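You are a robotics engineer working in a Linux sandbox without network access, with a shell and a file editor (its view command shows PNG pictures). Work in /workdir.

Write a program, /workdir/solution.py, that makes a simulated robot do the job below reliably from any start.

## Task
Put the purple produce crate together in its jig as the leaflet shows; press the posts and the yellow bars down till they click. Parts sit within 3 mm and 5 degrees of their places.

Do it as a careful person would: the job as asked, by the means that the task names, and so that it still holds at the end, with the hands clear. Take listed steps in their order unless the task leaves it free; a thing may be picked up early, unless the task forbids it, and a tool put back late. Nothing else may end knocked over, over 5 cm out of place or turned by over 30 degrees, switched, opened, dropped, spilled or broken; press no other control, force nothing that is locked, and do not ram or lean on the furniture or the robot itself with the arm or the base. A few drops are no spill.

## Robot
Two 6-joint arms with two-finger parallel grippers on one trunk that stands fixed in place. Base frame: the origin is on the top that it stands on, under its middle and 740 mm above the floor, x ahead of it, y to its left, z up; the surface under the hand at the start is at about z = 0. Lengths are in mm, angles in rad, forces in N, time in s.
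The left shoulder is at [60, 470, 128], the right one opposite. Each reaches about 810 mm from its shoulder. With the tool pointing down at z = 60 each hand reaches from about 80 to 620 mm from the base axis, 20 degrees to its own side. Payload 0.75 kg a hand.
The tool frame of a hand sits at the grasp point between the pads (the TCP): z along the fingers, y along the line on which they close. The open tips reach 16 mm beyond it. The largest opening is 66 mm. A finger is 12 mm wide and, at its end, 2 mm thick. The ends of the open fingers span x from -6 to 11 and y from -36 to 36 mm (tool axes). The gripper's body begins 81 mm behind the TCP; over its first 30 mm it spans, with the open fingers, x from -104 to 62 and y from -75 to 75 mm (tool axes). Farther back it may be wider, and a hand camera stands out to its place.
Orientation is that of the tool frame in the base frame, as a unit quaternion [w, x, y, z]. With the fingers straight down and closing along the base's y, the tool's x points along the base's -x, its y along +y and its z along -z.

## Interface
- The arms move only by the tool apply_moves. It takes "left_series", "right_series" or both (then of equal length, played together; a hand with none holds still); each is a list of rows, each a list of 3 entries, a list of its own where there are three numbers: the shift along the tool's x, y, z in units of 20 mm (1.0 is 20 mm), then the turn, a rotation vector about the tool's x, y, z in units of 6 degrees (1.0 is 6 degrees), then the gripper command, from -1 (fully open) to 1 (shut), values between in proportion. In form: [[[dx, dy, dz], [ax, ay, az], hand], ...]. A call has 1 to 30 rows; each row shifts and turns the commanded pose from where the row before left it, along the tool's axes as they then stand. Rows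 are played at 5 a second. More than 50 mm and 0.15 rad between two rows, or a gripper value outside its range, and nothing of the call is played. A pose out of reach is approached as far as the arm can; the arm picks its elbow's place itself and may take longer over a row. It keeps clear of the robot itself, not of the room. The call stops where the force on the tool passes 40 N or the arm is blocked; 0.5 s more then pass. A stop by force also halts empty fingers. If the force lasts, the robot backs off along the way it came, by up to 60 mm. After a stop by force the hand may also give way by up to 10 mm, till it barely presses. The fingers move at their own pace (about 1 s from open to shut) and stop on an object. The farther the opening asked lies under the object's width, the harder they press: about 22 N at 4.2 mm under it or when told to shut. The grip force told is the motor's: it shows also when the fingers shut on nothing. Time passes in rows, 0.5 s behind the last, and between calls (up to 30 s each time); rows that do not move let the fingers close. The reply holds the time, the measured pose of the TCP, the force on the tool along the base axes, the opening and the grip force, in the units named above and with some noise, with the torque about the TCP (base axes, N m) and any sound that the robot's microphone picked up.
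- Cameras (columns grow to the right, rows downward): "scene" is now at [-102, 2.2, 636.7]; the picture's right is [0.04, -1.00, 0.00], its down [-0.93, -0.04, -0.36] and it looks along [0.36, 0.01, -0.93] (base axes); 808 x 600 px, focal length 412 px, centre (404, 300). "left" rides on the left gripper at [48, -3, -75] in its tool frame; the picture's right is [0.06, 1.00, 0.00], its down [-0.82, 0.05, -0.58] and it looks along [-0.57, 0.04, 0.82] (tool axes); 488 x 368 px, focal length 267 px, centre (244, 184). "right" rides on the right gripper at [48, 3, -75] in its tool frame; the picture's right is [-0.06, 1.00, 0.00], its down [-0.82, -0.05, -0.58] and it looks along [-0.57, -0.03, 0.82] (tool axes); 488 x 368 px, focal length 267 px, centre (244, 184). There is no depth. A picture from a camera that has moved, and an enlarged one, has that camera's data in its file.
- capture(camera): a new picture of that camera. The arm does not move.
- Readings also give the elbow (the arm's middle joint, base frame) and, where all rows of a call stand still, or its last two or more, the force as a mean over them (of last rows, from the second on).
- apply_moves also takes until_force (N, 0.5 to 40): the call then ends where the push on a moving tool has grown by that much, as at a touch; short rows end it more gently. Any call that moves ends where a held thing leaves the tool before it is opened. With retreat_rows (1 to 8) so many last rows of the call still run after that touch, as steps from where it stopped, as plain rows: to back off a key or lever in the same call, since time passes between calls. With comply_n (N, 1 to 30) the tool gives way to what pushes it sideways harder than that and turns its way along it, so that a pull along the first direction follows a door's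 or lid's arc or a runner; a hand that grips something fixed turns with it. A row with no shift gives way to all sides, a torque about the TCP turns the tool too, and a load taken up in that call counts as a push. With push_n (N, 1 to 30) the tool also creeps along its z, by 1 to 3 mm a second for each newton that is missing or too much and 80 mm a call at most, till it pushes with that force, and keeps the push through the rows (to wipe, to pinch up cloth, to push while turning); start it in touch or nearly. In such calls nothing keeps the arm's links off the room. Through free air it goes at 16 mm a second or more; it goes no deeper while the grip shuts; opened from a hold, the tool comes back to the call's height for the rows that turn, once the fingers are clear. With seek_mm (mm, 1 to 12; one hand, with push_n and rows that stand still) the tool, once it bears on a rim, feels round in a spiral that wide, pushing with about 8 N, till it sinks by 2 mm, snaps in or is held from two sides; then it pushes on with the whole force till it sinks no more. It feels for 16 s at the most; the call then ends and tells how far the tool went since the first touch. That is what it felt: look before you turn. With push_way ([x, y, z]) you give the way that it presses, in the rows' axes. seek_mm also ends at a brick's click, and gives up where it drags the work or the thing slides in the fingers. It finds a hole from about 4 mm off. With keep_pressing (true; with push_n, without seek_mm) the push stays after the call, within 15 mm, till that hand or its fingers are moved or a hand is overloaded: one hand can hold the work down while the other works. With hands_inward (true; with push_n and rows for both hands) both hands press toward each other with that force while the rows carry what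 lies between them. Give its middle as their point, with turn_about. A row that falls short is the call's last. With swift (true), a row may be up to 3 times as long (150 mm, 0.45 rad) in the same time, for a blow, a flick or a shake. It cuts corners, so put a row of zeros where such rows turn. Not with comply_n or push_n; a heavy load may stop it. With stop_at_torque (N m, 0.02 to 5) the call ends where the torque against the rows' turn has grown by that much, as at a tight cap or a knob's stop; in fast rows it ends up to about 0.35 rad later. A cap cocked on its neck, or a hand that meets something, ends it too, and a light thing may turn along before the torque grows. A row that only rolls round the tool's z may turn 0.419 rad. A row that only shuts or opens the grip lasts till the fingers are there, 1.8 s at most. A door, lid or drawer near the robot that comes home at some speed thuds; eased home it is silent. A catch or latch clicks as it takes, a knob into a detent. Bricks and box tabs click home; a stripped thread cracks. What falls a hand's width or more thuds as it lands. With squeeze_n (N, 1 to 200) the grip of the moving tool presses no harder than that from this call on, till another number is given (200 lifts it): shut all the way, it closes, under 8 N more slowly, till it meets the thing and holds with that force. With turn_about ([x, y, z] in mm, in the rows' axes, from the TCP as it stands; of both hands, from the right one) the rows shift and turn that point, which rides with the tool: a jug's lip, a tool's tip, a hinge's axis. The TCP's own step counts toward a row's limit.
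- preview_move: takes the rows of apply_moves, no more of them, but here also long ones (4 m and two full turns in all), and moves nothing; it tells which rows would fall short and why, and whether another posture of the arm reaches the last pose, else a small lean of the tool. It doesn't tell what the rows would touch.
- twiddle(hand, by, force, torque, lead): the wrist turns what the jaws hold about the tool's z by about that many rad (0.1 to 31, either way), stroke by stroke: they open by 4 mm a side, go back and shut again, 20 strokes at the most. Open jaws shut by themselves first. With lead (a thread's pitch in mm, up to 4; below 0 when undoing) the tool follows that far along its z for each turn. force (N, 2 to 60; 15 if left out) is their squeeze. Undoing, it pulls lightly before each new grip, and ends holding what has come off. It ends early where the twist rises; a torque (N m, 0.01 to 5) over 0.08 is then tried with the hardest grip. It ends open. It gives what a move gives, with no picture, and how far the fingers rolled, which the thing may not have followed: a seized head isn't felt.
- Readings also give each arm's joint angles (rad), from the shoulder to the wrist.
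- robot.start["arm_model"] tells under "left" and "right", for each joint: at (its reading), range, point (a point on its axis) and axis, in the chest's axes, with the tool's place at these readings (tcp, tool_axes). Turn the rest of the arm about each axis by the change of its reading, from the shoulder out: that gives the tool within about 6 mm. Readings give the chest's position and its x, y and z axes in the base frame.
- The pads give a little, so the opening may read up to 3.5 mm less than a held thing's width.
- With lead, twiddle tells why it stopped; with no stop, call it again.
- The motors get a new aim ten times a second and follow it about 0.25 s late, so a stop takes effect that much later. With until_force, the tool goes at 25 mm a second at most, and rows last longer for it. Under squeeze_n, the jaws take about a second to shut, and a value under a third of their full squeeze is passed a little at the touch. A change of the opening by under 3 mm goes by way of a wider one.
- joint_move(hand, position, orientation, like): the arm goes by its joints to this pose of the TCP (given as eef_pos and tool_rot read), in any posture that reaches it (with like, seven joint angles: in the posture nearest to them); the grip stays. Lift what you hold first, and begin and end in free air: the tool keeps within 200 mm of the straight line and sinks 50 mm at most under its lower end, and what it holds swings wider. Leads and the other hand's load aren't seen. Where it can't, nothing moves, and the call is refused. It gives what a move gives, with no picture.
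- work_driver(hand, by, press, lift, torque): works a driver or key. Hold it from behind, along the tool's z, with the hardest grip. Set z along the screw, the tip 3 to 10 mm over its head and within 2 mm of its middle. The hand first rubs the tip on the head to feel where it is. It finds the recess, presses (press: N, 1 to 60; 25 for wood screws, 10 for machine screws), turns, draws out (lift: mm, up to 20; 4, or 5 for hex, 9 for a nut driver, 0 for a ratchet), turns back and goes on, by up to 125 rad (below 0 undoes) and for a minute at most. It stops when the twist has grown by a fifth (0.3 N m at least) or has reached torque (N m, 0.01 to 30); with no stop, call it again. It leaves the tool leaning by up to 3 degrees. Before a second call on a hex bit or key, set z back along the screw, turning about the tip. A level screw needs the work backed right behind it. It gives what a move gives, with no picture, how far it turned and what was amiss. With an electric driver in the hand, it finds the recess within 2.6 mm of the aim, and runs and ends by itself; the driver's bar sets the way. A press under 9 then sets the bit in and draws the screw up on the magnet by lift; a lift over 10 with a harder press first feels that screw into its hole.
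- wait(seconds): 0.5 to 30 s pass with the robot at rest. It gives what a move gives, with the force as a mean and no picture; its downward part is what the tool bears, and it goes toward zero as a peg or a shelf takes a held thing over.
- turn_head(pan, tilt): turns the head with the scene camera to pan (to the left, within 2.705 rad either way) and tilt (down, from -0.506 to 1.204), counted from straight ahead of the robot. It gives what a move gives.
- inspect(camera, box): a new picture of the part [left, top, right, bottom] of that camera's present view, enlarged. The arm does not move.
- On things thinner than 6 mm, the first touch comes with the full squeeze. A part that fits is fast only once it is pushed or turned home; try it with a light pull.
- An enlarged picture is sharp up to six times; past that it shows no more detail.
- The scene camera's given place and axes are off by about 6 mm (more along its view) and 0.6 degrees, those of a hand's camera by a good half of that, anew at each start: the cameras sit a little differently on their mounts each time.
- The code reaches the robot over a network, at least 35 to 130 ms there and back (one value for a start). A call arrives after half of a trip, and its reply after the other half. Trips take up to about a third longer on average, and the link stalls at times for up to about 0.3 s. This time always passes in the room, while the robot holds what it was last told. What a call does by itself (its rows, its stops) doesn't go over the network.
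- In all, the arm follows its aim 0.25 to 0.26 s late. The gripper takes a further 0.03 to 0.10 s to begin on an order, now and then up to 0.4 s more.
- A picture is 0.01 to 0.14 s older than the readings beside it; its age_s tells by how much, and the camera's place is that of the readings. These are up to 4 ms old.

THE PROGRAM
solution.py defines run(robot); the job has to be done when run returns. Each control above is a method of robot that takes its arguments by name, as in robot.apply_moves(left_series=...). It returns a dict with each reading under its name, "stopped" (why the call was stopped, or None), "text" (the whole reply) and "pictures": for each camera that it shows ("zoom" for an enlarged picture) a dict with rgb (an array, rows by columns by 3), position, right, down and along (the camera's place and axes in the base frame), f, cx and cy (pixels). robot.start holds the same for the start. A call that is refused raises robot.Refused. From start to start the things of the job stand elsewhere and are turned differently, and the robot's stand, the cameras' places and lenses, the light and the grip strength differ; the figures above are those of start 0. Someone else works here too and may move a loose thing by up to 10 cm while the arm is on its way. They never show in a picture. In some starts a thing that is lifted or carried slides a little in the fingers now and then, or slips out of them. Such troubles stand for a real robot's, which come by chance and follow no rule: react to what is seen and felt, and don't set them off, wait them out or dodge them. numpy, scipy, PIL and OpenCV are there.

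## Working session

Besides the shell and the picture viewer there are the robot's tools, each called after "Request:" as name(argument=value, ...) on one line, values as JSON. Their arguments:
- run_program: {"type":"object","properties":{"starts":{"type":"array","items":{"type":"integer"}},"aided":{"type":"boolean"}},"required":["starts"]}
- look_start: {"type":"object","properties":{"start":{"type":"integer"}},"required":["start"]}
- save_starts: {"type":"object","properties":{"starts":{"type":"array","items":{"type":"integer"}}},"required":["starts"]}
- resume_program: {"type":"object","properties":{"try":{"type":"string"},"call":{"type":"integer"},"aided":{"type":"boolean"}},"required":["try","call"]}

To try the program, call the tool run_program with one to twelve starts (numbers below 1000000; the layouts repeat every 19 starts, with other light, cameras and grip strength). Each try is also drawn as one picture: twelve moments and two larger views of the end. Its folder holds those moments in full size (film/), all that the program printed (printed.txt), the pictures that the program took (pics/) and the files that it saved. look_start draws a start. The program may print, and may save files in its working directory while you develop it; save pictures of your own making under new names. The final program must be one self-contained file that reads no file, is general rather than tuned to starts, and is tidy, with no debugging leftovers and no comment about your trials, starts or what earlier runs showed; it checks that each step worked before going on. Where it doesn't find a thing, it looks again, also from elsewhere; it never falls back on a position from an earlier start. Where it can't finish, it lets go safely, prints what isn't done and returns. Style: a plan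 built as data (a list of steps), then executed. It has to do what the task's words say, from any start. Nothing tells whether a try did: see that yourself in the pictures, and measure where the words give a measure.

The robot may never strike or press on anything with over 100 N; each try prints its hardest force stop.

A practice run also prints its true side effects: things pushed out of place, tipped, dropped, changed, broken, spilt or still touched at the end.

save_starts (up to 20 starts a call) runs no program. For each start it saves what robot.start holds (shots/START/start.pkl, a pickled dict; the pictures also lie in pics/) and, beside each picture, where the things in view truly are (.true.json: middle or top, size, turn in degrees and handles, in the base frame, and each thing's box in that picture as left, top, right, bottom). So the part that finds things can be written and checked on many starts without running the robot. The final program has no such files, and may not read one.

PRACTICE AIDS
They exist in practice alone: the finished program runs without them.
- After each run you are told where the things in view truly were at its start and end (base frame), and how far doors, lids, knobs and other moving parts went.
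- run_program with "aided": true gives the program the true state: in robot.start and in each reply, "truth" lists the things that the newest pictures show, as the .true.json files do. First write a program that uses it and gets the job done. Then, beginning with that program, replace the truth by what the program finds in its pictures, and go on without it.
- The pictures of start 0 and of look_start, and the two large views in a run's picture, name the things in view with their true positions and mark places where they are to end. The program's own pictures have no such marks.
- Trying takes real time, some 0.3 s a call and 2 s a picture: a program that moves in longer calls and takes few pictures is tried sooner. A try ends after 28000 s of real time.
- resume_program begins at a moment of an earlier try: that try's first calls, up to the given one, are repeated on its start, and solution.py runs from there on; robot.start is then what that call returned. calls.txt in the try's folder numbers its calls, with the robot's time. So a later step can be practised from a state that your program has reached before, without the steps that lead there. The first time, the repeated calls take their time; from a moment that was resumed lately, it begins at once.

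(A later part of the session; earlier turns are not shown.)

```bash
cd /workdir; cat src/f_grasps.py
```

```text
# ---------------------------------------------------------------- grasps

# A way to hold a part: the tool's pose in the part's frame, the width between the pads, the
# opening on the way there, a cost, and by how much the fingertips are to bear on the part.
Grasp = namedtuple("Grasp", "hand width opening cost press", defaults=[0.0, 0.0])

WIDTH = {"post": 24, "long wall": 10, "short wall": 10, "bar": 28}
FOOT_RADIUS = 112.0  # an arm's foot reaches out this far above the table
PASSING, RESTING = 6.0, 6.0  # the cost of handing a part over, and of putting it down for a new grasp


@cache
def grasps(kind):
    """The grasps from above, by which a part can be fitted.  A tilt leans the
    hand away from its camera's side, so that the camera looks more steeply down."""
    if kind == "post":
        ways = [(0, height, tilt, (height - 60) / 7) for height in (60, 74, 86) for tilt in (0, 15, -15)]
    else:
        far = 45 if kind == "short wall" else 60
        ways = [(along, 2.5 + abs(tilt) / 15 if kind == "bar" else WALL_HEIGHT - 25 * np.cos(tilt * DEG), tilt, (along / 25) ** 2)
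                for along in range(-far, far + 1, 15) for tilt in (0, 8, -8, 16, -16, 26, -26, 36, 45)]
    return [Grasp(shift(along, 0, height) @ turn(y=tilt * DEG) @ DOWN @ shift(z=-16), WIDTH[kind], WIDTH[kind] + 19, cost + (tilt / 30) ** 2)
            for along, height, tilt, cost in ways]


@cache
def pinches(kind):
    """Grasps from all sides, for a part that has fallen or is badly held."""
    shape, found = SHAPES[kind], []
    half, skin = shape.boxes[0, 1, 0], shape.skin(3)

    def add(point, across, along, width, cost, press=0.0):
        hand = pose(point, np.column_stack([np.cross(across, along), across, along])) @ shift(z=-16)
        lever = np.linalg.norm(np.cross(point - shape.middle(), across))
        if hand_shape(width + 1.5).distance(carry(inv(hand), skin)) > -0.3:
            found.append(Grasp(hand, width, width + 14, cost + (lever / 45) ** 2, press))

    if kind == "post":
        spots = [((0, 0, z), Y, 24) for z in range(18, 100, 14)]
    elif kind == "bar":
        spots = [((x, 0, 6), Y, 28) for x in range(-75, 76, 25)]
        spots += [((x, 0, width / 2), s * Z, width) for x, width in ((0, 20), (30, 20), (-30, 20), (58, 12), (-58, 12)) for s in (1, -1)]
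    else:
        places = np.linspace(22 - half, half - 22, int(half / 30) * 2 + 1)
        spots = [((x, 0, z), Y, width) for x in places for z, width in ((85, 10), (10, 4))]
        spots += [((s * (half - 10), 0, z), Y, 4) for s in (1, -1) for z in (35, 58)]
        for x in places:  # a wall that lies flat offers only the sides of its rail
            for s in (1, -1):
                add(np.array((x, 2, 85)), s * Z, -Y, 18, 3, 2.5)
    for point, across, width in spots:
        for angle in range(0, 360, 15):
            along = rot(across * angle * DEG) @ X
            for depth in (8, 3):
                add(point + depth * along, across, along, width, (depth < 8) + 2 * (width < 10))
    return found


def likenesses(kind):
    """The turns that leave a part looking the same."""
    return [turn(z=k * np.pi / 2) for k in range(0, 4, 1 if kind == "post" else 2)]


def tilt_of(grasp):
    """How far the hand leans from above the part; a half turn if the pads are not on its sides."""
    return lean_of(grasp.hand @ DOWN) if abs(grasp.hand[2, 1]) < 0.2 else np.pi


def firm(kind, grasp):
    """Whether a part that is held so can be steered and pressed into its place."""
    x, y, z = carry(grasp.hand, (0, 0, 16))
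    low, high, far, tilt = {"post": (35, 97, 14, 22), "bar": (-1, 9, 66, 50), "long wall": (45, 88, 85, 50), "short wall": (45, 88, 52, 50)}[kind]
    return grasp.width > WIDTH[kind] - 4 and low < z < high and np.hypot(x, y) < far and tilt_of(grasp) < tilt * DEG


def partners(kind, held, options):
    """Those grasps that a second hand can take while one holds the part, the cheapest first,
    each with the turn of the part for which it is meant."""
    holder = hand_shape(held.opening)
    for grasp in sorted(options, key=lambda option: option.cost):
        for like in likenesses(kind):
            beside = inv(held.hand) @ like @ grasp.hand
            if 35 * DEG < lean_of(beside) < 150 * DEG:
                gap = min(holder.distance(carry(beside @ shift(z=-back), hand_skin(grasp.opening))) for back in (0, 40))
                if gap > 12:
                    yield grasp._replace(cost=grasp.cost + (max(28 - gap, 0) / 10) ** 2), like


def standoff(kind, grasp, way):
    """How far the hand must draw back this way (part's frame) for its fingertips to be clear of the part."""
    return np.clip(((SHAPES[kind].corners() - carry(grasp.hand, (0, 0, 16))) @ way).max(), 30, 65) + 22


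class Planner(Bench):
    """Weighs grasps against each other, for reach and for room."""

    def gap(self, points, name):
        """The least gap between these points and all things but the one named."""
        x, y, z = points.T
        gaps = [np.min(np.hypot(x + 0.157 * z, y) - np.where(z < 25, 45, 28)),  # the camera's pole
                np.min((345 + 0.72 * z - x) * 0.81 + 1000 * (z > 275))]  # the leaflet
        for arm in self.arms.values():
            foot = arm.chain.points[0]
            gaps.append(np.min(np.maximum(np.hypot(x - foot[0], y - foot[1]) - np.where(z < 105, FOOT_RADIUS, 50), z - 168)))
        gaps += [shape_of(other).distance(carry(inv(self.poses[other]), points))
                 for other in [*KIT, "block", "stand"] if other in self.poses and other != name]
        return min(gaps)

    def crowding(self, name, tool, opening):
        """How bad it is for an open hand to be at this pose.  Only the fingertips may come close to the ground."""
        skin = hand_skin(opening)
        points = carry(tool, skin)
        gap = self.gap(points, name)
        ground = GROUND.distance(carry(inv(self.poses["floor"]), points - np.clip((10 - skin[:, 2:]) / 8, 0, 12) * Z))
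        return (max(12 - gap, 0) / 5) ** 2 + 3 * max(4 - gap, 0) + 4 * max(-ground, 0)

    def cost(self, arm, name, part, grasp):
        """How bad it is to hold a part so at this pose, and at carrying height over it."""
        tool = part @ grasp.hand
        if lean_of(tool @ DOWN) > 68 * DEG:
            return np.inf
        strain = max(arm.strain(tool), arm.strain(lifted(name, part) @ grasp.hand))
        return strain if strain == np.inf else strain + self.crowding(name, tool, grasp.opening)

    def best_turn(self, arm, name, part, grasp, watched=False):
        """The cheapest of a part's like poses, with its cost.  Where the scene camera
        is to watch, the hand's bulky side had better point away from it."""
        options = [part @ like for like in likenesses(kind_of(name))]
        costs = [self.cost(arm, name, p, grasp) + watched * 0.5 * (1 + (p @ grasp.hand)[0, 0]) for p in options]
        return options[int(np.argmin(costs))], min(costs)

    def relay(self, kind):
        """Where both hands reach a part: a post on the floor, a bar across the long walls."""
        y = np.clip(-self.poses["floor"][1, 3], -50, 50)
        return shift(-SOCKET_X, y) if kind == "post" else shift(0, y, WALL_HEIGHT)

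    def fitting(self, arm, name, grasp, place):
        """The cost of fitting a part that is held so.  Each arm keeps to its own side and the middle."""
        if arm.sign * place[1, 3] < -50 or not firm(kind_of(name), grasp):
            return np.inf
        return self.best_turn(arm, name, self.poses["floor"] @ place, grasp)[1]

    def resting(self, arm, name, grasp):
        """The cost of putting down a part that is held so, for a new grasp."""
        if "wall" in name or tilt_of(grasp) > 50 * DEG:
            return np.inf
        return RESTING + self.best_turn(arm, name, self.poses["floor"] @ self.relay(kind_of(name)), grasp)[1]

    def meeting(self, giver, name, held, hand, least):
        """The cost and the part's pose at which two hands best meet on it, both leaning inward."""
        up, across = -held[:3, 2] - hand[:3, 2], giver.sign * (hand[:3, 2] - held[:3, 2])
        up, across = up / np.linalg.norm(up), across / np.linalg.norm(across)
        between = inv(pose((held + hand)[:3, 3] / 2, np.column_stack([np.cross(across, up), across, up])))
        points = np.vstack([shape_of(name).corners(), carry(held, hand_skin(30)), carry(hand, hand_skin(30))])
        turns = lattice((0, 20, -20), (0, 30, -30), (0, 30, -30, 60, -60))
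        best = None
        for cost, (x, y, z) in sorted(zip(np.sum((turns / (25, 35, 55)) ** 2, 1), map(tuple, turns * DEG))):
            if cost >= least:
                break
            part = shift(215) @ turn(z=z) @ turn(x=x) @ turn(y=y) @ between
            part = shift(z=CARRY[kind_of(name)] - carry(part, points)[:, 2].min()) @ part
            for arm, tool in ((giver, held), (giver.other, hand), (giver.other, hand @ shift(z=-80))):
                cost += arm.strain(part @ tool) / (1 if arm is giver else 2) if cost < least else 0
            if cost < least and self.gap(carry(part, points), name) > 15:
                least, best = cost, part
        return (np.inf if best is None else least), best

    def passing(self, giver, name, held, place, least=60.0):
        """The best way to hand a part over: the cost, the other hand's grasp, the turn of the part
        for which that is meant, and the part's pose meanwhile."""
        kind, taker, best = kind_of(name), giver.other, (np.inf, None, None, None)
        for options, extra in ((grasps, PASSING), (pinches, 4 * PASSING)):
            for grasp, like in partners(kind, held, [g for g in options(kind) if g.cost + extra < least] if extra < least else []):
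                if grasp.cost + extra >= least + 3:
                    break
                onward = min(self.fitting(taker, name, grasp, place), self.resting(taker, name, grasp))
                if onward > 2 * PASSING and grasp.cost + extra + 2 * PASSING < least:
                    following = next(partners(kind, grasp, grasps(kind)), None)
                    onward = min(onward, 2 * PASSING + following[0].cost) if following else onward
                cost = grasp.cost + extra + onward
                if cost < least:
                    effort, part = self.meeting(giver, name, held.hand, like @ grasp.hand, least - cost)
                    if part is not None:
                        least, best = cost + effort, (cost + effort, grasp, like, part)
        return best

    def best_way(self, names, place):
        """The part, the arm and the grasp with which to begin on a place."""
        self.state()
        least, best, takings = 150.0, None, []
        for name in names:
            kind = kind_of(name)
            options = [(grasp.cost, grasp) for grasp in grasps(kind)] if lean_of(self.poses[name]) < 12 * DEG else []
            if name not in self.stocked:
                options += [(grasp.cost + 4 * bool(options), grasp) for grasp in pinches(kind)]
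            takings += [(cost, name, arm, grasp) for cost, grasp in options for arm in self.arms.values()]
        indirect = []
        for cost, name, arm, grasp in sorted(takings, key=lambda taking: taking[0]):
            if cost < least:
                cost += self.best_turn(arm, name, self.poses[name], grasp)[1]
            if cost < least:
                indirect.append((cost - grasp.cost / 2, name, arm, grasp))
                cost += min(self.fitting(arm, name, grasp, place), self.resting(arm, name, grasp))
            if cost < least:
                least, best = cost, (name, arm, grasp)
        for cost, name, arm, grasp in sorted(indirect, key=lambda taking: taking[0])[:60]:
            if cost + PASSING + 1 < least:
                cost += self.passing(arm, name, grasp, place, min(least - cost, 4 * PASSING))[0]
                if cost < least:
                    least, best = cost, (name, arm, grasp)
        if best is None:
            raise Trouble(f"no hand can take {names[0]} where it is")
        note('best_way', best[0], best[1].side, least, six(best[2].hand @ shift(z=16) @ DOWN), best[2].width)
        return best
```

```bash
cd /workdir; cat src/g_skills.py src/h_fit.py
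```

```text
# ---------------------------------------------------------------- handling

# What the cameras are to show of a part on its way down.
WATCHED = {"post": lattice((-30, 30), (-30, 30), (-10, 40)),
           "long wall": lattice((-128, 128), (-12, 12), (-40, WALL_HEIGHT)),
           "short wall": lattice((-88, 88), (-12, 12), (-40, WALL_HEIGHT)),
           "bar": lattice((-95, 95), (-16, 16), (-40, 20))}


class Handler(Planner):
    """Takes parts up, carries them, hands them over and puts them down."""

    # -- taking

    def aim_at(self, arm, name, reach):
        """Looks at a part with the hand's camera and puts the hand's pose right."""
        if name in self.stocked:
            names = [n for n in self.stocked if KIT[n][1] == KIT[name][1]] if KIT[name][1] else [name]
            things = {n: spread((0.7, 0.7, 0.3), (0.7, 0.7, 1)) for n in names}
        else:
            things = {name: spread(1, 1)}
        found = self.observe(things, {arm.side: self.view(arm.side)}, (reach, 8, 5, 3), fair=False)
        note('aim_at', name, found.match, 'tool', six(inv(arm.tool) @ found.poses[arm.side]), 'part', six(inv(self.poses[name]) @ found.poses[name]))
        if found.match[name] < 0.45:
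            show(LAST, found.poses, 'bad')  # DEV
            raise Trouble(f"{name} is not where it was")
        self.accept(found)

    def clasp(self, arm, name, grasp, part):
        """Shuts the fingers on a part that is at this pose."""
        arm.fingers(0)
        note('clasp', name, arm.opening, 'miss', six(inv(part @ grasp.hand) @ arm.tool))
        if not max(grasp.width - 4.5, EMPTY) < arm.opening < grasp.width + 2:
            raise Trouble(f"the {arm.side} fingers missed {name}")
        arm.load, arm.hold, arm.heard = name, inv(arm.tool) @ part, ""
        arm.hold[1, 3] -= carry(arm.hold, carry(grasp.hand, (0, 0, 10)))[1]

    def grip(self, arm, name, grasp):
        """Comes down over a part, the fingers sliding along its sides, and shuts them on it."""
        self.poses[name] = part = self.best_turn(arm, name, self.poses[name], grasp)[0]
        across = grasp.hand[:3, 1]
        up = -grasp.hand[:3, 2] if grasp.press else part[2, :3] - across * (part[2, :3] @ across)
        up /= np.linalg.norm(up)
        hover = standoff(kind_of(name), grasp, up)

        def over(height):
            return self.poses[name] @ pose(height * up) @ grasp.hand

        arm.open_to(grasp.opening)
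        arm.travel(arm.clear(over(hover), CLEAR + 19))
        arm.go(over(hover), pace=15)
        self.aim_at(arm, name, 18)
        rest = 2 * grasp.press
        arm.glide(over(hover - 14))
        arm.glide(over(rest + 2), pace=6)
        self.aim_at(arm, name, 14)
        if np.linalg.norm(offset(over(rest), arm.tool)[:3]) > 1.8:
            arm.settle(over(rest), 1.2, 3)
        if grasp.press:
            arm.glide(over(-grasp.press), pace=2, free=False)
        self.clasp(arm, name, grasp, self.poses[name])
        self.stocked.discard(name)
        self.taken_from[name] = self.poses[name]

    def way_out(self, arm, part):
        """A pose for a low part from which it can rise without catching under the arm's foot."""
        name, foot = arm.load, arm.chain.points[0]
        skin, middle = shape_of(name).skin(12), carry(part, shape_of(name).middle())

        def distance(trial):
            return np.linalg.norm(carry(trial, skin)[:, :2] - foot[:2], axis=1).min()

        if distance(part) > FOOT_RADIUS + 8:
            return part
        length = part[:3, 2 if kind_of(name) == "post" else 0]
        length = length * np.sign((middle - foot) @ length)
        away = pose(middle) @ turn(z=np.arctan2(length[1], length[0]))
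        pitch = shift(-89) @ turn(y=-9 * DEG) @ shift(89) if kind_of(name) == "bar" else np.eye(4)
        trials = [(away @ shift(x, y) @ turn(z=yaw * DEG) @ pitch @ inv(away) @ part, x + 2 * abs(y) + 2 * abs(yaw))
                  for x, y, yaw in lattice(range(0, 85, 4), (0, -10, 10, -20, 20, -40, 40), (0, -10, 10))]
        trials = [(trial, cost + 10 * max(12 - self.gap(carry(trial, skin), name), 0))
                  for trial, cost in trials if FOOT_RADIUS + 8 < distance(trial) < FOOT_RADIUS + 16]
        return min(trials, key=lambda item: item[1])[0] if trials else part

    def take(self, arm, name, grasp):
        """Grips a part and lifts it clear."""
        slotted = name in self.stocked and KIT[name][1] is not None
        self.grip(arm, name, grasp)
        part = shift(z=28 if slotted else 6) @ arm.tool @ arm.hold
        out = self.way_out(arm, part)
        note('way_out', six(inv(part) @ out))
        if slotted or out is not part:
            arm.glide(part @ inv(arm.hold))
        if out is not part:
            arm.glide(out @ inv(arm.hold))
        arm.go(shift(z=40) @ out @ inv(arm.hold), lifted(name, out) @ inv(arm.hold), pace=15, high=True)

    # -- carrying

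    def measure(self, arm, points, margin=10, meeting=False):
        """Finds how the held part stands to the crate, or at a meeting to the other
        hand.  The other cameras look at these points of the part."""
        name, other = arm.load, arm.other
        points = carry(arm.tool @ arm.hold, points)
        points = np.vstack([points + margin * way for way in (X, -X, Y, -Y, Z, -Z)])
        views = {arm.side: self.view(arm.side), "scene": self.view("scene", points),
                 other.side: self.view(other.side, np.vstack([points, carry(self.poses["floor"], FLOOR.corners())]))}
        if not self.find_hand(other, views[other.side]) and not meeting:
            del views[other.side]
        found = self.observe(self.crate(), views)
        if found.match["floor"] < 0.5 and self.find_hand(arm, views[arm.side]):
            found = self.observe(self.crate(), views)
        first, was = found.match[name], arm.hold  # DEV
        for swings in ((0,), (30, -30, 60, -60, 90, -90)):
            hold, match = self.search_hold(arm, views, found.poses, swings)
            if match > max(found.match[name] + 0.06, 0.5):
                note('SLID', name, found.match[name], match, six(inv(arm.hold) @ hold))
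                arm.hold = hold
                found = self.observe(self.crate(), views)
            if found.match[name] > 0.55:
                break
        note('measure', name, [first, match, found.match[name], found.match['floor']], 'hold', six(inv(was) @ inv(found.poses[arm.side]) @ found.poses[name]), 'tool', six(inv(arm.tool) @ found.poses[arm.side]))
        if found.match[name] < 0.45 or (found.match["floor"] < 0.45 and not meeting):
            show(LAST, found.poses, 'bad')  # DEV
            raise Trouble(f"{name} is not seen in the hand")
        self.accept(found)

    def held(self, arm):
        """The grasp that a hand has on its load now."""
        width = round(arm.opening) + 1
        return Grasp(inv(arm.hold), width, width + 16)

    def tool_for(self, arm, place):
        return self.poses["floor"] @ place @ inv(arm.hold)

    def miss(self, arm, place):
        return offset(self.poses["floor"] @ place, arm.tool @ arm.hold)

    def bring(self, arm, place):
        """Carries the held part over its place.  Returns that place, turned the handiest way."""
        floor, name = self.poses["floor"], arm.load
        part = self.best_turn(arm, name, floor @ place, self.held(arm), watched=True)[0]
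        arm.travel(lifted(name, part) @ inv(arm.hold))
        self.measure(arm, shape_of(name).corners(), 45)
        return inv(floor) @ part

    def let_go(self, arm, wider=19):
        """Opens the fingers and draws the hand up and away."""
        self.poses[arm.load], arm.load = arm.tool @ arm.hold, None
        arm.fingers(arm.opening + wider)
        arm.glide(shift(z=30) @ arm.tool, pace=6, strict=False)
        arm.rise(CLEAR + 24)
        arm.park()

    def set_down(self, arm):
        """Stands a post, or lays a bar, where either hand can take it anew."""
        name = arm.load
        place = self.bring(arm, self.relay(kind_of(name)))
        arm.go(self.tool_for(arm, place @ shift(z=20)), pace=18)
        self.measure(arm, WATCHED[kind_of(name)])
        arm.settle(self.tool_for(arm, place @ shift(z=7)), 1.5, 2, arm.hold[:3, 3])
        arm.glide(self.tool_for(arm, place @ shift(z=-1.5)), pace=2, free=False)
        note('set down', six(nudge(np.eye(4), self.miss(arm, place))))
        self.let_go(arm, 29)
        self.poses[name] = level(self.poses[name], FLOOR_TOP + place[2, 3])

    def hand_over(self, giver, place):
        """Passes a part from hand to hand above the crate, for a grasp that is good for this place."""
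        name, taker = giver.load, giver.other
        corners = shape_of(name).corners()
        for _ in range(3):
            hold = giver.hold
            cost, grasp, like, part = self.passing(giver, name, self.held(giver), place)
            if grasp is None:
                raise Trouble(f"the {taker.side} hand has no way to take {name} over")
            note('passing', cost, six(like @ grasp.hand @ shift(z=16) @ DOWN), 'at', six(part))
            giver.travel(part @ inv(hold))
            self.measure(giver, corners, 35, meeting=True)
            if np.linalg.norm(offset(hold, giver.hold) * (1, 1, 1, 80, 80, 80)) < 10:
                break

        def before(distance):
            return giver.tool @ giver.hold @ like @ grasp.hand @ shift(z=-distance)

        back = standoff(kind_of(name), grasp, -grasp.hand[:3, 2])
        taker.open_to(grasp.opening)
        taker.travel(shift(y=40 * taker.sign) @ before(back + 15))
        taker.go(before(back), pace=12)
        for distance in (back - 12, 0):
            self.measure(giver, corners, meeting=True)
            taker.glide(before(distance))
        self.clasp(taker, name, grasp, giver.tool @ giver.hold @ like)
        giver.load = None
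        giver.fingers(giver.opening + 18)
        giver.glide(giver.tool @ shift(z=-60), pace=6)
        giver.park()

    def put_away(self, arm):
        """Sets a part that cannot be fitted down on the freest bit of the table."""
        tool, name = arm.tool, arm.load
        points = np.vstack([carry(arm.hold, shape_of(name).skin(12)), hand_skin(66)])
        spots = [arm.clear(pose((x, y * arm.sign, -200), tool[:3, :3]), 1) for x, y, _ in lattice(range(20, 340, 40), range(180, 520, 40), [0])]
        spots = [spot for spot in spots if max(arm.strain(spot), arm.strain(arm.clear(spot, CLEAR + 24))) < 20]
        if spots:
            spot = max(spots, key=lambda spot: self.gap(carry(spot, points), name))
            arm.travel(arm.clear(spot, CLEAR + 24))
            arm.go(shift(z=20) @ spot, pace=15)
            arm.glide(spot, pace=2, free=False, strict=False)
            self.let_go(arm)


# ---------------------------------------------------------------- fitting the parts

class Fitter(Handler):
    """Puts the parts in their places."""

    def calibrate(self, arm):
        """Learns the arm's errors from a few pictures of the crate's floor."""
        arm.fingers(66)
        fingers_seen, hand_seen = self.find_fingers(arm), False
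        for x, y, yaw in ((0, 90, 90), (-60, 60, 0), (-20, 120, 45)):
            arm.travel(self.poses["floor"] @ shift(x, y * arm.sign, 190) @ turn(z=-arm.sign * yaw * DEG) @ DOWN)
            fingers_seen = fingers_seen or self.find_fingers(arm)
            hand_seen = self.find_hand(arm, self.view(arm.side)) or hand_seen
        arm.park()
        self.find_hand(arm, self.view(arm.side))
        if not (fingers_seen and hand_seen):
            raise Trouble(f"the {arm.side} camera's pictures make no sense")

    def prepare(self):
        for arm in self.arms.values():
            arm.park()
        if not self.find_floor():
            raise Trouble("the crate's floor is not to be seen")
        for holder in ("stand", "block", None):
            self.take_stock(holder)
        for arm in self.arms.values():
            self.calibrate(arm)

    def fetch(self, kind, place):
        """Gets a part, well held, over its place.  Returns the arm and the place turned the handiest way."""
        for _ in range(8):
            arm = next((arm for arm in self.arms.values() if arm.load), None)
            if arm is None:
                name, arm, grasp = self.best_way(self.locate(kind), place)
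                self.take(arm, name, grasp)
                checkpoint(self, 'taken')
            self.state()
            fitting, resting = self.fitting(arm, arm.load, self.held(arm), place), self.resting(arm, arm.load, self.held(arm))
            note('fetch', arm.side, arm.load, fitting, resting)
            if fitting < min(resting + 6, 18):
                turned = self.bring(arm, place)
                if firm(kind, self.held(arm)):
                    return arm, turned
            elif resting < 20:
                self.set_down(arm)
            else:
                self.hand_over(arm, place)
        raise Trouble(f"no hand gets a good hold of a {kind}")

    # -- seating: each returns whether the part went home

    def seat_post(self, arm, place):
        arm.go(self.tool_for(arm, place @ shift(z=SOCKET_DEPTH + 15)), pace=18)
        self.measure(arm, WATCHED["post"])
        arm.settle(self.tool_for(arm, place @ shift(z=SOCKET_DEPTH + 5)), 0.8, 3, arm.hold[:3, 3])
        for force in (18, 26):
            arm.play([arm.command] * 3, push_n=force, seek_mm=4)
            arm.adrift = True
            note('seated', six(nudge(np.eye(4), self.miss(arm, place))), arm.heard)
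            if arm.latched or self.miss(arm, place)[2] > SOCKET_DEPTH - 4:
                break
        return arm.latched

    def seat_wall(self, arm, place):
        kind = kind_of(arm.load)
        half, entry = SHAPES[kind].boxes[0, 1, 0], place @ shift(z=WALL_HEIGHT)

        def dipped(depth, rise, back):
            """The wall with one lower corner so deep in its groove and so far back from its end, and the other end raised."""
            return entry @ shift(half - back, 0, -depth) @ turn(y=rise / (2 * half)) @ shift(-half)

        arm.go(self.tool_for(arm, entry @ shift(z=24)), pace=18)
        self.measure(arm, WATCHED[kind])
        arm.settle(self.tool_for(arm, dipped(-5, 14, 2)), 0.9, 3, arm.hold[:3, 3])
        self.measure(arm, WATCHED[kind])
        for stage in ((7, 14, 2), (8, 12, -2), (14, 2, -1.5), (30, 0, 0)):
            arm.glide(self.tool_for(arm, dipped(*stage)), pace=2.5, free=False, strict=False)
            note('dipped', stage, six(nudge(np.eye(4), self.miss(arm, dipped(*stage)))), arm.force)
            if self.miss(arm, dipped(*stage))[2] > 7:
                return False
        self.measure(arm, WATCHED[kind])
        if np.any(np.abs(self.miss(arm, dipped(30, 0, 0))) > (3, 3, 7, 4 * DEG, 3 * DEG, 1.5 * DEG)):
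            return False
        arm.glide(self.tool_for(arm, place @ shift(z=-2)), pace=4, free=False, strict=False)
        note('wall down', six(nudge(np.eye(4), self.miss(arm, place))), arm.force)
        return self.miss(arm, place)[2] < 8

    def seat_bar(self, arm, place):
        arm.go(self.tool_for(arm, place @ shift(z=26)))
        self.measure(arm, WATCHED["bar"])
        arm.settle(self.tool_for(arm, place @ shift(z=19)), 0.9, 4, arm.hold[:3, 3])
        arm.glide(self.tool_for(arm, place @ shift(z=5)), pace=2, free=False, strict=False)
        note('bar on', six(nudge(np.eye(4), self.miss(arm, place))), arm.heard, arm.force)
        for beyond in (1, 6, 10, 14):
            if arm.latched or self.miss(arm, place)[2] > 9:
                break
            arm.glide(self.tool_for(arm, place @ shift(z=-beyond)), pace=2, free=False, strict=False)
            note('bar pressed', six(nudge(np.eye(4), self.miss(arm, place))), arm.heard, arm.force)
        arm.relax()
        return arm.latched

    def sits_right(self, name):
        """Whether the scene camera shows a part at its place in the crate."""
        self.state()
        view, poses = self.close_up(name), self.state()
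        sights = [self.sight(view, "scene", n) for n in ["floor", *self.placed]]
        ties = [(None, "floor", poses["floor"], FLOOR_PLAY)]
        ties += [("floor", n, place, spread(2, 2) if n == name else spread(0.3, 0.2)) for n, place in self.placed.items()]
        poses = fit(poses, ["floor", *self.placed], sights, ties)[0]
        miss, match = offset(poses["floor"] @ self.placed[name], poses[name]), matches(sights, poses)
        show(sights, poses, 'inspect'); note('inspect', name, {k: match[k] for k in (name, 'floor')}, six(nudge(np.eye(4), miss)))
        self.poses["floor"] = poses["floor"]
        return match[name] > 0.5 and np.linalg.norm(miss[:3]) < 3 and np.linalg.norm(miss[3:]) < 4 * DEG

    def fit_part(self, kind, place):
        arm, place = self.fetch(kind, place)
        checkpoint(self, 'in hand')
        name, seat = arm.load, {"post": self.seat_post, "bar": self.seat_bar}.get(kind, self.seat_wall)
        try:
            if not seat(arm, place):
                raise Trouble(f"{name} does not go in")
        except Trouble:
            if not arm.latched:
                raise
        latched, self.placed[name] = arm.latched, place
        self.let_go(arm)
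        if not (self.sits_right(name) or self.sits_right(name) or latched):
            del self.placed[name], self.poses[name]
            raise Trouble(f"{name} does not sit right")

    # -- when something has gone wrong

    def recover(self):
        """Draws the hands up out of whatever they are at, with their loads if they still have them."""
        for arm in self.arms.values():
            arm.take_reply(self.robot.wait(seconds=1.0))
            if arm.load and arm.opening < EMPTY:
                note('LOST', arm.load, arm.opening)
                self.poses.pop(arm.load, None)
                self.stocked -= {name for name in KIT if kind_of(name) == kind_of(arm.load) == "bar"}
                arm.load = None
        for arm in sorted(self.arms.values(), key=lambda arm: arm.load is not None):
            if arm.load:
                arm.rise(CARRY[kind_of(arm.load)])
                arm.anchor()
                continue
            if arm.lowest(arm.tool) < CLEAR or arm.other.load:
                if arm.grip == 1 and arm.opening > EMPTY:
                    arm.fingers(arm.opening + 12)
                arm.play([arm.command @ shift(z=-back) for back in range(5, 65, 5)])
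                arm.rise(CLEAR + 24)
            arm.park()


# ---------------------------------------------------------------- the job

LENGTHWISE = turn(z=np.pi / 2)

# The leaflet's steps: what is fitted, its kind, and its place on the crate's floor.
PLAN = [
    ("the far left post", "post", shift(SOCKET_X, SOCKET_Y, -SOCKET_DEPTH)),
    ("the near left post", "post", shift(-SOCKET_X, SOCKET_Y, -SOCKET_DEPTH)),
    ("the far right post", "post", shift(SOCKET_X, -SOCKET_Y, -SOCKET_DEPTH)),
    ("the near right post", "post", shift(-SOCKET_X, -SOCKET_Y, -SOCKET_DEPTH)),
    ("the far long wall", "long wall", shift(SOCKET_X) @ LENGTHWISE),
    ("the near long wall", "long wall", shift(-SOCKET_X) @ LENGTHWISE),
    ("the left short wall", "short wall", shift(0, SOCKET_Y)),
    ("the right short wall", "short wall", shift(0, -SOCKET_Y)),
    ("the left bar", "bar", shift(0, SOCKET_Y, WALL_HEIGHT)),
    ("the right bar", "bar", shift(0, -SOCKET_Y, WALL_HEIGHT)),
]
```

```bash
cd /workdir; cat src/harness.py src/dev.py tmp/go.py tmp/whole.py tmp/inject.py tmp/stress.py tmp/x1.py tmp/ev.sh tmp/ed.py tmp/t31.py tmp/pv.py
```

```text
# DEV harness ------------------------------------------------------------
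import pickle, os, time, traceback
def freeze(o):
    if isinstance(o, Logged): return ('$robot',)
    if type(o).__name__ in ('Arm', 'Chain', 'View') or isinstance(o, Bench):
        d = dict(o.__dict__); d.pop('both', 0)
        if isinstance(o, View): d.pop('rgb', 0); d.pop('tone', 0)
        return ('$obj', type(o).__name__, freeze(d))
    if isinstance(o, dict): return {k: freeze(v) for k, v in o.items() if k != 'pictures'}
    return o
def thaw(o, robot):
    if isinstance(o, tuple) and len(o) and isinstance(o[0], str) and o[0] == '$robot': return robot
    if isinstance(o, tuple) and len(o) and isinstance(o[0], str) and o[0] == '$obj':
        x = object.__new__(globals()[o[1]]); x.__dict__.update(thaw(o[2], robot)); return x
    if isinstance(o, dict): return {k: thaw(v, robot) for k, v in o.items()}
    return o
class Logged:
    def __init__(s, robot, calls=0):
        s.robot, s.calls, s.start, s.Refused, s.t = robot, calls, robot.start, robot.Refused, 0
        s.offline = getattr(robot, 'offline', False) is True
        if not s.offline:
            s.file = open('replies.pkl', 'wb'); pickle.dump((calls, 'start', {}, robot.start), s.file)
        global LOG; LOG = s
    def __getattr__(s, name):
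        f = getattr(s.robot, name)
        def g(**k):
            s.calls += 1
            r = f(**k); s.t = r.get('time', s.t)
            if not s.offline:
                c = dict(r); c['pictures'] = {n: {a: b for a, b in p.items() if a != 'rgb'} for n, p in (r.get('pictures') or {}).items()}
                pickle.dump((s.calls, name, k, c), s.file); s.file.flush()
            return r
        return g
LOG = None
def note(*a):
    a = [{k: round(float(v), 2) for k, v in x.items()} if isinstance(x, dict) else [round(float(v), 2) for v in x] if isinstance(x, list) and x and isinstance(x[0], float) else x for x in a]
    line = ' '.join(str(round(float(x), 2)) if isinstance(x, (float, np.floating)) else str(x) for x in a)
    if LOG: line = f'[{LOG.calls} {LOG.t:.0f}s] ' + line
    if LOG and not LOG.offline: open('log.txt', 'a').write(line + '\n')
    else: print(line, flush=True)
def checkpoint(bench, tag=''):
    if LOG and not LOG.offline: pickle.dump(freeze(bench), open(f'ck_{LOG.calls}.pkl', 'wb'))
    note('== checkpoint', tag)
def restore(robot, run, call, fresh=True):
    b = thaw(pickle.load(open(f'/workdir/runs/{run}/ck_{call}.pkl', 'rb')), Logged(robot, call))
    for a in b.arms.values(): a.both, a.adrift = b.arms, getattr(a, 'adrift', True)
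    if fresh:
        b.arms['left'].take_reply(b.robot.wait(seconds=0.5))
        for a in b.arms.values(): a.adrift = True; a.anchor()
    return b
def show(sights, poses, tag=''):
    for k, view in enumerate({id(s.view): s.view for s in sights}.values()):
        z = 2 if view.size[0] < 600 else 1.25
        im = cv2.resize((255 * (view.rgb / 255.) ** 0.6).astype(np.uint8), None, fx=z, fy=z, interpolation=cv2.INTER_CUBIC)
        for s in sights:
            if s.view is not view: continue
            s.search(poses, 4)
            if not len(s.points): continue
            for a, w in zip(s.project(poses)[2], s.misses(poses, 1.5)[3]):
                cv2.circle(im, tuple(int(round(((x + .5) * z - .5) * 16)) for x in a), 20, (0, 255, 0) if w > .4 else (255, 255, 0) if w > .1 else (255, 0, 0), -1, cv2.LINE_AA, 4)
        d = '/workdir/tmp/show' if LOG is None or LOG.offline else 'show'
        os.makedirs(d, exist_ok=True)
        cv2.imwrite(f'{d}/{LOG.calls if LOG else 0:04d}_{tag}{k}.jpg'.replace(' ', ''), im[..., ::-1], [cv2.IMWRITE_JPEG_QUALITY, 80])
def said(reply):
    keep = [l for l in reply['text'].split('\n') if not any(w in l for w in ('left_', 'right_', 'chest', 'head pan', 'time:', 'joints allow'))]
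    return ' | '.join(keep)[:400]
def laglog(arm, way, aim):
    if not LOG.offline: open('lag.txt', 'a').write(' '.join(str(round(float(v), 5)) for v in np.r_[arm.sign, bool(arm.load), arm.angles, way, aim - arm.angles]) + '\n')
import numpy as np, json, cv2, glob, pickle
from PIL import Image
def load(path):
    path=path.replace('.png','').replace('.json','')
    d=json.load(open(path+'.json'))
    d={k:(np.array(v) if isinstance(v,list) else v) for k,v in d.items()}
    d['rgb']=np.array(Image.open(path+'.png').convert('RGB'))
    return d
def backproj(p,u,v,z):
    d=p['along']+p['right']*(u-p['cx'])/p['f']+p['down']*(v-p['cy'])/p['f']
    return p['position']+d*(z-p['position'][2])/d[2]
def bright(rgb,g=0.55):
    return (255*(rgb/255.)**g).astype(np.uint8)
def tile(ims,cols,path,size=None):
    ims=[cv2.resize(i,size,interpolation=cv2.INTER_AREA) if size else i for i in ims]
    h=max(i.shape[0] for i in ims); w=max(i.shape[1] for i in ims)
    W=np.zeros((h*((len(ims)+cols-1)//cols),w*cols,3),np.uint8)
    for k,i in enumerate(ims):
        W[(k//cols)*h:(k//cols)*h+i.shape[0],(k%cols)*w:(k%cols)*w+i.shape[1]]=i
    Image.fromarray(W).save(path)
def draw(view,sights,poses,width=1.5,g=0.6,scale=1):
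    im=cv2.resize(bright(view.rgb,g),None,fx=scale,fy=scale,interpolation=cv2.INTER_CUBIC)
    for s in sights:
        if s.view is not view: continue
        s.search(poses,4)
        if not len(s.points): continue
        _,_,at,_,_=s.project(poses); _,_,gap,w=s.misses(poses,width)
        for a,ww in zip(at,w):
            c=(0,255,0) if ww>0.4 else ((255,255,0) if ww>0.1 else (255,0,0))
            cv2.circle(im,tuple(int(round(((x+.5)*scale-.5)*16)) for x in a),18,c,-1,cv2.LINE_AA,4)
    return im
np.set_printoptions(precision=2,suppress=True,linewidth=170)
def six(T):
    from scipy.spatial.transform import Rotation
    return np.r_[T[:3,3],np.degrees(Rotation.from_matrix(T[:3,:3]).as_rotvec())]
class Fake:
    """Offline robot: serves the start pictures, enlarging by interpolation."""
    def __init__(s,n): s.start=pickle.load(open(f'/workdir/shots/{n}/start.pkl','rb')); s.truth=json.load(open(f'/workdir/shots/{n}/pics/000_scene.true.json'))['things']
    def capture(s,camera): return {'pictures':{camera:s.start['pictures'][camera]}}
    def inspect(s,camera,box):
        p=dict(s.start['pictures'][camera]); h,w=p['rgb'].shape[:2]; k=min(w/(box[2]-box[0]),h/(box[3]-box[1]),1.5)
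        p['rgb']=cv2.resize(p['rgb'][box[1]:box[3],box[0]:box[2]],None,fx=k,fy=k,interpolation=cv2.INTER_CUBIC)
        p['f']*=k; p['cx']=(p['cx']-box[0])*k; p['cy']=(p['cy']-box[1])*k
        return {'pictures':{'zoom':p}}
class Replay:
    """Offline robot: plays back the replies of a run from a call on."""
    offline=True
    class Refused(Exception): pass
    class End(BaseException): pass
    def __init__(s,run,call=0):
        s.dir=f'/workdir/runs/{run}'; s.log={}; f=open(s.dir+'/replies.pkl','rb'); s.n=call
        while True:
            try: c,name,k,r=pickle.load(f)
            except Exception: break
            if name=='start': s.start=r; s.first=c
            else: s.log[c]=(name,k,r)
    def reply(s,n):
        r=dict(s.log[n][2])
        for cam,p in r['pictures'].items():
            files=sorted(glob.glob(f'{s.dir}/pics/*_{cam}.png'),key=lambda f:int(f.split('/')[-1].split('_')[0]))
            calls=[c for c,v in s.log.items() if cam in v[2]['pictures']]
            g=[files[calls.index(n)-len(calls)]]
            p['rgb']=np.array(Image.open(g[0]).convert('RGB'))
        return r
    def __getattr__(s,name):
        def g(**k):
            s.n+=1
            if s.n not in s.log or s.log[s.n][0]!=name: raise Replay.End(f'call {s.n}: {name} vs {s.log.get(s.n,[None])[0]}')
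            return s.reply(s.n)
        return g
def go_on(b, first=0, last=99):
    for i,(label,kind,place) in list(enumerate(PLAN))[first:last+1]:
        for attempt in range(5):
            try:
                note('#### STEP',i,label); b.fit_part(kind,place); checkpoint(b,f'done {i}'); break
            except (Trouble, b.robot.Refused) as t:
                note('TROUBLE',label,t); print(label,t)
                try: b.recover()
                except (Trouble, b.robot.Refused) as t: note('TROUBLE in recover',t)
                checkpoint(b,f'recovered {i}')
        else:
            note('GAVE UP'); return
    note('FINISHED')
def run(robot):
    b=Fitter(Logged(robot))
    try:
        b.prepare(); checkpoint(b,'prepared'); go_on(b)
    except Exception: note('CRASH',traceback.format_exc())
class Butter(Logged):
    """DEV: lets the load go now and then."""
    def arm_up(s, bench, rate, seed, kinds=('post','wall','bar'), most=1):
        s.bench, s.rate, s.rng, s.kinds, s.count, s.most = bench, rate, np.random.default_rng(seed), kinds, {}, most
    def apply_moves(s, **k):
        plain = Logged.__getattr__(s, 'apply_moves'); side = [n for n in k if n.endswith('_series')][0]; arm = s.bench.arms[side[:-7]]; rows = k[side]
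        if not arm.load or arm.latched or 'push_n' in k or arm.grip < 1 or not any(w in arm.load for w in s.kinds) or s.count.get(arm.load, 0) >= s.most or s.rng.random() > s.rate * len(rows): return plain(**k)
        at = int(s.rng.integers(len(rows))); s.count[arm.load] = s.count.get(arm.load, 0) + 1
        plain(**{side: [[r[0], r[1], r[2] if i < at else 1 - (arm.opening + 9) / 33] for i, r in enumerate(rows)]})
        note('INJECTED', arm.load, at, len(rows))
        return plain(**{side: [[[0, 0, 0], [0, 0, 0], 1.0]]})
def run(robot):
    r=Butter(robot); b=Fitter(r); r.arm_up(b, 1/400, int(time.time()))
    try:
        b.prepare(); checkpoint(b,'prepared'); go_on(b)
    except Exception: note('CRASH',traceback.format_exc())
def run(robot):
    b=restore(robot,'018_start52',206)
    import sys; sys.path.insert(0,'/workdir/src'); import dev
    b.before=View(dev.Replay('018_start52').reply(180)['pictures']['scene']); b.taken_from={}; b.stocked|={'bar 1','bar 2'}
    try: go_on(b,3,3)
    except Exception: note('CRASH',traceback.format_exc())
#!/bin/bash
for d in "$@"; do echo "== $d"; grep -E 'TROUBLE|FAILED|NOT IN|CRASH|Error|GAVE|FINISHED|SLID|pop|force on|crack|short of|INJECTED|fit_stray' $d/log.txt | grep -v 'slipped out' | sed -E 's/fit_stray ([a-z ]*[0-9]) \[[^]]*\]/stray \1/; s/ +/ /g' | cut -c1-150; done
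def sub(path, old, new):
    s=open(path).read(); assert s.count(old)==1,(path,old,s.count(old)); open(path,'w').write(s.replace(old,new))
def cut(path, a, b, new):
    s=open(path).read(); assert s.count(a)==1,(path,a,s.count(a)); i=s.index(a); j=s.index(b,i) if b else len(s); open(path,'w').write(s[:i]+new+s[j:])
A,B,C,D,E,F,G,H=('/workdir/src/'+n for n in ('a_geom.py','b_shapes.py','c_fit.py','d_arm.py','e_eyes.py','f_grasps.py','g_skills.py','h_fit.py'))
import sys; sys.path.insert(0,'src'); sys.path.insert(0,'.')
import dev, solution as S
S.run(dev.Replay('020_start52',206))
"""pv.py run cols width first last : pictures of these calls"""
import sys; sys.path[:0]=['/workdir/src']
from dev import *
r=Replay(sys.argv[1]); w=int(sys.argv[3]); ims=[]
for a in sys.argv[4:]:
    lo,hi=(a.split('-')*2)[:2]
    for c in range(int(lo),int(hi)+1):
        if c in r.log:
            for cam,p in r.reply(c)['pictures'].items():
                im=cv2.resize(bright(p['rgb'],0.65),(w,w*3//4),interpolation=cv2.INTER_AREA); cv2.putText(im,f'{c} {cam}',(4,14),0,0.5,(255,0,255),1,cv2.LINE_AA); ims.append(im)
tile(ims,int(sys.argv[2]),'/workdir/tmp/a.png')
```

```bash
cd /workdir; ls runs | tail -12; tmp/ev.sh runs/022_start0 runs/022_start1
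```

```text
018_start41
018_start45
018_start52
019_start52
020_start52
021_start52
022_start0
022_start1
022_start11
022_start16
022_start18
022_start4
== runs/022_start0
[75 132s] SLID post 2 0.54 0.83 [-0.68 -0.01 -6.18 -0.09 0.6 0.01]
[107 193s] SLID post 3 0.54 0.8 [0.3 1.6 0.18 1.49 0.01 0.06]
[245 428s] INJECTED long wall 1 12 18
[262 455s] INJECTED long wall 2 5 9
[276 471s] stray long wall 2 0.82 [209.73 385.65 55.47 7.47 1.16 12.92]
[290 511s] SLID long wall 2 0.76 0.83 [ 0.26 -1.05 -1.74 -1.48 0.01 -0.31]
[318 546s] NOT IN STOCK short wall 1 0.0
[326 555s] stray short wall 1 0.5 [ 239.41 269.99 43.07 -160.91 -21.17 1.02]
[331 601s] said stops so far: 1, the hardest at 40 N | stopped in row 8 (left hand): the force on the tool passed its limit at 40 N (the readings are 
[331 601s] TROUBLE the left short wall stopped in row 8 (left hand): the force on the tool passed its limit at 40 N (the readings are from after the s
[346 616s] stray short wall 1 0.62 [246.71 270.87 54.56 9.17 1.24 13.43]
[360 647s] SLID short wall 1 0.59 0.74 [ 0.49 -3.39 -0.25 -2.95 -0.54 0.2 ]
[387 683s] NOT IN STOCK short wall 2 0.0
[395 690s] stray short wall 2 0.7 [235.2 315.41 53.02 6.96 1.06 13.58]
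[407 742s] INJECTED short wall 2 2 10
[420 759s] stray short wall 2 0.77 [197.44 -52.65 27.3 -53.25 -85.83 89.58]
[444 814s] stray short wall 2 0.8 [196.94 -32.86 27.54 -53.1 -85.84 89.72]
[456 855s] TROUBLE the right short wall the right fingers missed short wall 2
[475 904s] TROUBLE the right short wall the right fingers missed short wall 2
[494 953s] TROUBLE the right short wall the right fingers missed short wall 2
[501 972s] GAVE UP
== runs/022_start1
[54 97s] SLID post 3 0.5 0.62 [-0.43 -0.17 -5.31 -0.19 0.48 0.07]
[118 228s] TROUBLE the near left post post 2 is not where it was
[125 242s] TROUBLE the near left post post 2 is not where it was
[144 280s] INJECTED post 2 3 9
[159 300s] stray post 2 0.67 [142.16 165.74 14.3 60.5 76.29 64.08]
[181 371s] SLID post 2 0.46 0.63 [ 0.46 0.18 4.71 0.14 0.4 -0.1 ]
[222 445s] SLID post 2 0.51 0.69 [-4.18 -0.34 -0.75 -0.3 2.75 0.2 ]
[307 599s] SLID long wall 2 0.42 0.73 [ 6.56 0.08 -1.02 0.06 -0.05 -0.15]
[334 635s] NOT IN STOCK short wall 1 0.0
[347 663s] SLID long wall 1 0.41 0.66 [-7.23 -1.32 1.04 -1.14 -0.88 0.12]
[378 701s] stray short wall 1 0.5 [261.45 -33.86 83.58 121.8 123.8 1.2 ]
[384 742s] TROUBLE the left short wall short wall 1 is not where it was
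[398 756s] stray short wall 1 0.58 [261.62 -25.27 72.72 -1.96 -4.15 -89.24]
[416 792s] SLID short wall 1 0.48 0.56 [ 5.21 -0.04 -0.2 -0.03 0.59 -0.08]
[421 799s] SLID short wall 1 0.55 0.64 [-0.98 1.55 0.24 0.95 0.14 -0.23]
[424 807s] TROUBLE the left short wall short wall 1 does not go in
[434 819s] SLID short wall 1 0.21 0.54 [-22.17 0.28 -4.07 -0.03 15.85 -0.3 ]
[445 834s] TROUBLE the left short wall short wall 1 does not go in
[450 844s] INJECTED short wall 1 0 5
[463 862s] stray short wall 1 0.54 [192.53 66.69 28. 31.57 105.42 110.32]
[477 910s] GAVE UP
```

```bash
cd /workdir; awk -F'[][ ]' '$2>=236 && $2<=331' runs/022_start0/log.txt | grep -v -E '   (go|glide|settle|anchor)|find_hand' | cut -c1-230; ls runs/022_start0/show | awk -F_ '$1>=236 && $1<=346' | tr '\n' ' '
```

```text
[237 412s] measure long wall 1 [0.84, 0.84, 0.84, 0.87] hold [-0.02  0.01 -0.03  0.02 -0.06  0.03] tool [ 0.23  0.04 -0.05 -0.05  0.14  0.  ]
[238 416s] dipped (7, 14, 2) [ 0.54 -0.52 -0.1   0.12  0.14  0.21] [ 5.3 -9.4  3.2]
[239 417s] dipped (8, 12, -2) [-1.8   0.16  1.38  0.16  0.2  -0.22] [ 3.3 -5.1  0.5]
[240 419s] dipped (14, 2, -1.5) [-0.79  1.44 -0.48  0.09 -0.02 -0.12] [ 4.2 -8.4  1.3]
[241 421s] dipped (30, 0, 0) [-0.2   0.14  0.32  0.13  0.11 -0.25] [ 5.1 -8.6  1.4]
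[244 421s] measure long wall 1 [0.84, 0.84, 0.84, 0.87] hold [-0.18  0.14  0.16  0.08  0.06  0.03] tool [-0.11 -0.04  0.06 -0.06 -0.01 -0.09]
[245 428s] INJECTED long wall 1 12 18
[246 429s] wall down [-0.3   1.1  -5.58 -0.08  0.21 -0.27] [-0.4  1.7  2.4]
[251 437s] inspect long wall 1 {'long wall 1': 0.83, 'floor': 0.88} [-0.54  0.79 -0.77  0.28 -0.03  0.02]
[251 437s] == checkpoint done 4
[251 437s] #### STEP 5 the near long wall
[253 437s] stock {'short wall 1': 0.87, 'short wall 2': 0.81, 'long wall 2': 0.84}
[253 437s] best_way long wall 2 left 0.48 [ 0.    0.   69.24  0.   -8.    0.  ] 10
[257 447s] aim_at long wall 2 {'short wall 2': 0.67, 'short wall 1': 0.51, 'long wall 2': 0.95} tool [-0.31 -0.14 -0.5  -0.07 -0.05 -0.02] part [-0.02  0.11 -0.01 -0.18  0.06  0.03]
[260 451s] aim_at long wall 2 {'short wall 2': 0.77, 'short wall 1': 0.0, 'long wall 2': 0.87} tool [ 0.31  0.21 -0.21 -0.1   0.05  0.02] part [ 0.04  0.06 -0.02 -0.1   0.01 -0.06]
[261 452s] clasp long wall 2 9.1 miss [-0.14  0.34 -0.62 -0.45  0.25 -0.05]
[261 452s] way_out [ 4.   -9.98  0.58  0.    0.    0.  ]
[262 455s] INJECTED long wall 2 5 9
[263 456s] TROUBLE the near long wall long wall 2 slipped out of the left hand
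[264 457s] LOST long wall 2 0.1
[268 469s] == checkpoint recovered 5
[268 469s] #### STEP 5 the near long wall
[273 471s] outline [0.33 0.32 0.32 0.32 0.32 0.31]
[273 471s]    [209.62 391.98  51.95  10.99   2.95  13.44]
[273 471s]    [204.9  389.81  53.6   10.94   5.34  13.79]
[273 471s]    [204.21 390.56  51.48  10.87   0.93  12.37]
[273 471s]    [203.28 388.85  60.61  38.83   0.51  13.91]
[276 471s] fit_stray long wall 2 [0.82, 0.4, 0.82, 0.36, 0.82, 0.4, 0.31, 0.34] 0.82 [209.73 385.65  55.47   7.47   1.16  12.92]
[276 471s] best_way long wall 2 left 0.37 [  0.     0.    69.97   0.   -16.     0.  ] 10
[279 494s] aim_at long wall 2 {'long wall 2': 0.94} tool [-0.24 -0.41 -0.46  0.01 -0.07 -0.05] part [-0.04  0.16 -0.21 -0.27  0.14 -0.18]
[282 497s] aim_at long wall 2 {'long wall 2': 0.9} tool [ 0.11 -0.01 -0.46 -0.    0.05  0.01] part [ 0.08  0.01 -0.17 -0.01 -0.06  0.02]
[283 499s] clasp long wall 2 9.3 miss [-0.44  1.93 -0.15 -0.19  0.31  0.  ]
[283 499s] way_out [56.    9.97 -0.87  0.    0.    0.  ]
[286 507s] == checkpoint taken
[286 507s] fetch left long wall 2 0.01 inf
[290 511s] SLID long wall 2 0.76 0.83 [ 0.26 -1.05 -1.74 -1.48  0.01 -0.31]
[290 511s] measure long wall 2 [0.76, 0.83, 0.83, 0.83] hold [ 0.22 -1.38 -1.71 -1.42  0.12 -0.12] tool [-0.51 -0.67  0.32  0.05 -0.07 -0.3 ]
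[290 511s] == checkpoint in hand
[294 515s] measure long wall 2 [0.85, 0.86, 0.85, 0.84] hold [-0.89 -0.17  0.29  0.19 -0.1   0.21] tool [ 0.03  0.72  0.73  0.16 -0.01  0.18]
[299 521s] measure long wall 2 [0.86, 0.86, 0.86, 0.84] hold [ 0.01 -0.16  0.27 -0.06 -0.14  0.01] tool [-0.24 -0.09  0.64  0.02  0.11  0.03]
[300 525s] dipped (7, 14, 2) [ 0.53 -0.22 -1.28 -0.11  0.21  0.02] [ 0.6 -2.3  2.7]
[301 526s] dipped (8, 12, -2) [-1.73 -0.31 -0.26 -0.2   0.51 -0.01] [0.  0.2 1.9]
[302 528s] dipped (14, 2, -1.5) [-0.53 -0.2   2.05  0.21 -0.04 -0.5 ] [ 1.  -9.2  2.2]
[303 530s] dipped (30, 0, 0) [ 0.25 -0.69 -0.59  0.12 -0.11 -0.06] [ 0.8 -6.9  0.2]
[306 530s] measure long wall 2 [0.82, 0.82, 0.82, 0.86] hold [-0.36  0.28  0.99  0.35  0.1   0.15] tool [-0.05  0.06  0.4  -0.1   0.09  0.06]
[307 536s] wall down [-0.41  0.25 -0.45 -0.02  0.11 -0.36] [-1.  -1.7  3.6]
[313 546s] inspect long wall 2 {'long wall 2': 0.94, 'floor': 0.92} [-0.09  0.68 -0.83  0.18  0.01 -0.12]
[313 546s] == checkpoint done 5
[313 546s] #### STEP 6 the left short wall
[315 546s] stock {'short wall 1': 0.09, 'short wall 2': 0.14}
[316 546s] find_holder stand [0.49, 0.17, 0.49, 0.24, 0.49, 0.27, 0.49, 0.22] {'short wall 1': 0.54, 'short wall 2': 0.45} [223.43 331.4   -0.     0.     0.    12.78]
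[317 546s] find_holder stand [0.36, 0.26, 0.34, 0.24, 0.17, 0.2, 0.35, 0.24] {'short wall 1': 0.32, 'short wall 2': 0.39} [ 471.05   56.39    0.     -0.     -0.   -111.34]
[318 546s] find_holder stand [0.13, 0.13, 0.12, 0.09, 0.14, 0.11, 0.1, 0.15] {'short wall 1': 0.15, 'short wall 2': 0.15} [ 174.63  -45.55   -0.      0.      0.   -112.4 ]
[318 546s] NOT IN STOCK short wall 1 0.0
[323 555s] outline [0.16 0.13 0.13 0.13 0.13 0.13]
[323 555s]    [237.37 273.01  51.24  20.29  -0.68  16.16]
[323 555s]    [119.84  -8.44  75.52   0.01   1.86  89.92]
[323 555s]    [ 119.64  -18.61   74.33  125.03 -125.77    0.89]
[323 555s]    [119.99   4.53  74.14   1.59  -0.12  89.73]
[323 555s]    [119.59  17.46  74.78   1.31   1.16  89.58]
[326 555s] fit_stray short wall 1 [0.38, 0.5] 0.5 [ 239.41  269.99   43.07 -160.91  -21.17    1.02]
[326 555s] best_way short wall 1 left 24.66 [   4.      0.     16.93   -0.   -150.     -0.  ] 4
[329 597s] aim_at short wall 1 {'short wall 1': 0.48} tool [-0.01  0.05  0.01 -0.11  0.   -0.01] part [-0.   -0.02 -0.01  0.36 -0.01 -0.17]
[331 601s]    said stops so far: 1, the hardest at 40 N | stopped in row 8 (left hand): the force on the tool passed its limit at 40 N (the readings are from after the stop); the commanded pose is now the measured one
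[331 601s] TROUBLE the left short wall stopped in row 8 (left hand): the force on the tool passed its limit at 40 N (the readings are from after the stop); the commanded pose is now the measured one
0237_ok0.jpg 0237_ok1.jpg 0237_ok2.jpg 0244_ok0.jpg 0244_ok1.jpg 0244_ok2.jpg 0251_inspect0.jpg 0257_ok0.jpg 0260_ok0.jpg 0276_stray0.jpg 0276_stray1.jpg 0276_stray2.jpg 0279_ok0.jpg 0282_ok0.jpg 0290_ok0.jpg 0290_ok1.jpg 0290_ok2.jpg 0294_ok0.jpg 0294_ok1.jpg 0294_ok2.jpg 0299_ok0.jpg 0299_ok1.jpg 0299_ok2.jpg 0306_ok0.jpg 0306_ok1.jpg 0306_ok2.jpg 0313_inspect0.jpg 0326_stray0.jpg 0326_stray1.jpg 0326_stray2.jpg 0329_ok0.jpg 0346_stray0.jpg 0346_stray1.jpg 0346_stray2.jpg 
```

```bash
cd /workdir; python3 tmp/pv.py 022_start0 3 520 236-237 270-271 316-318
```

```text
(no output)
```

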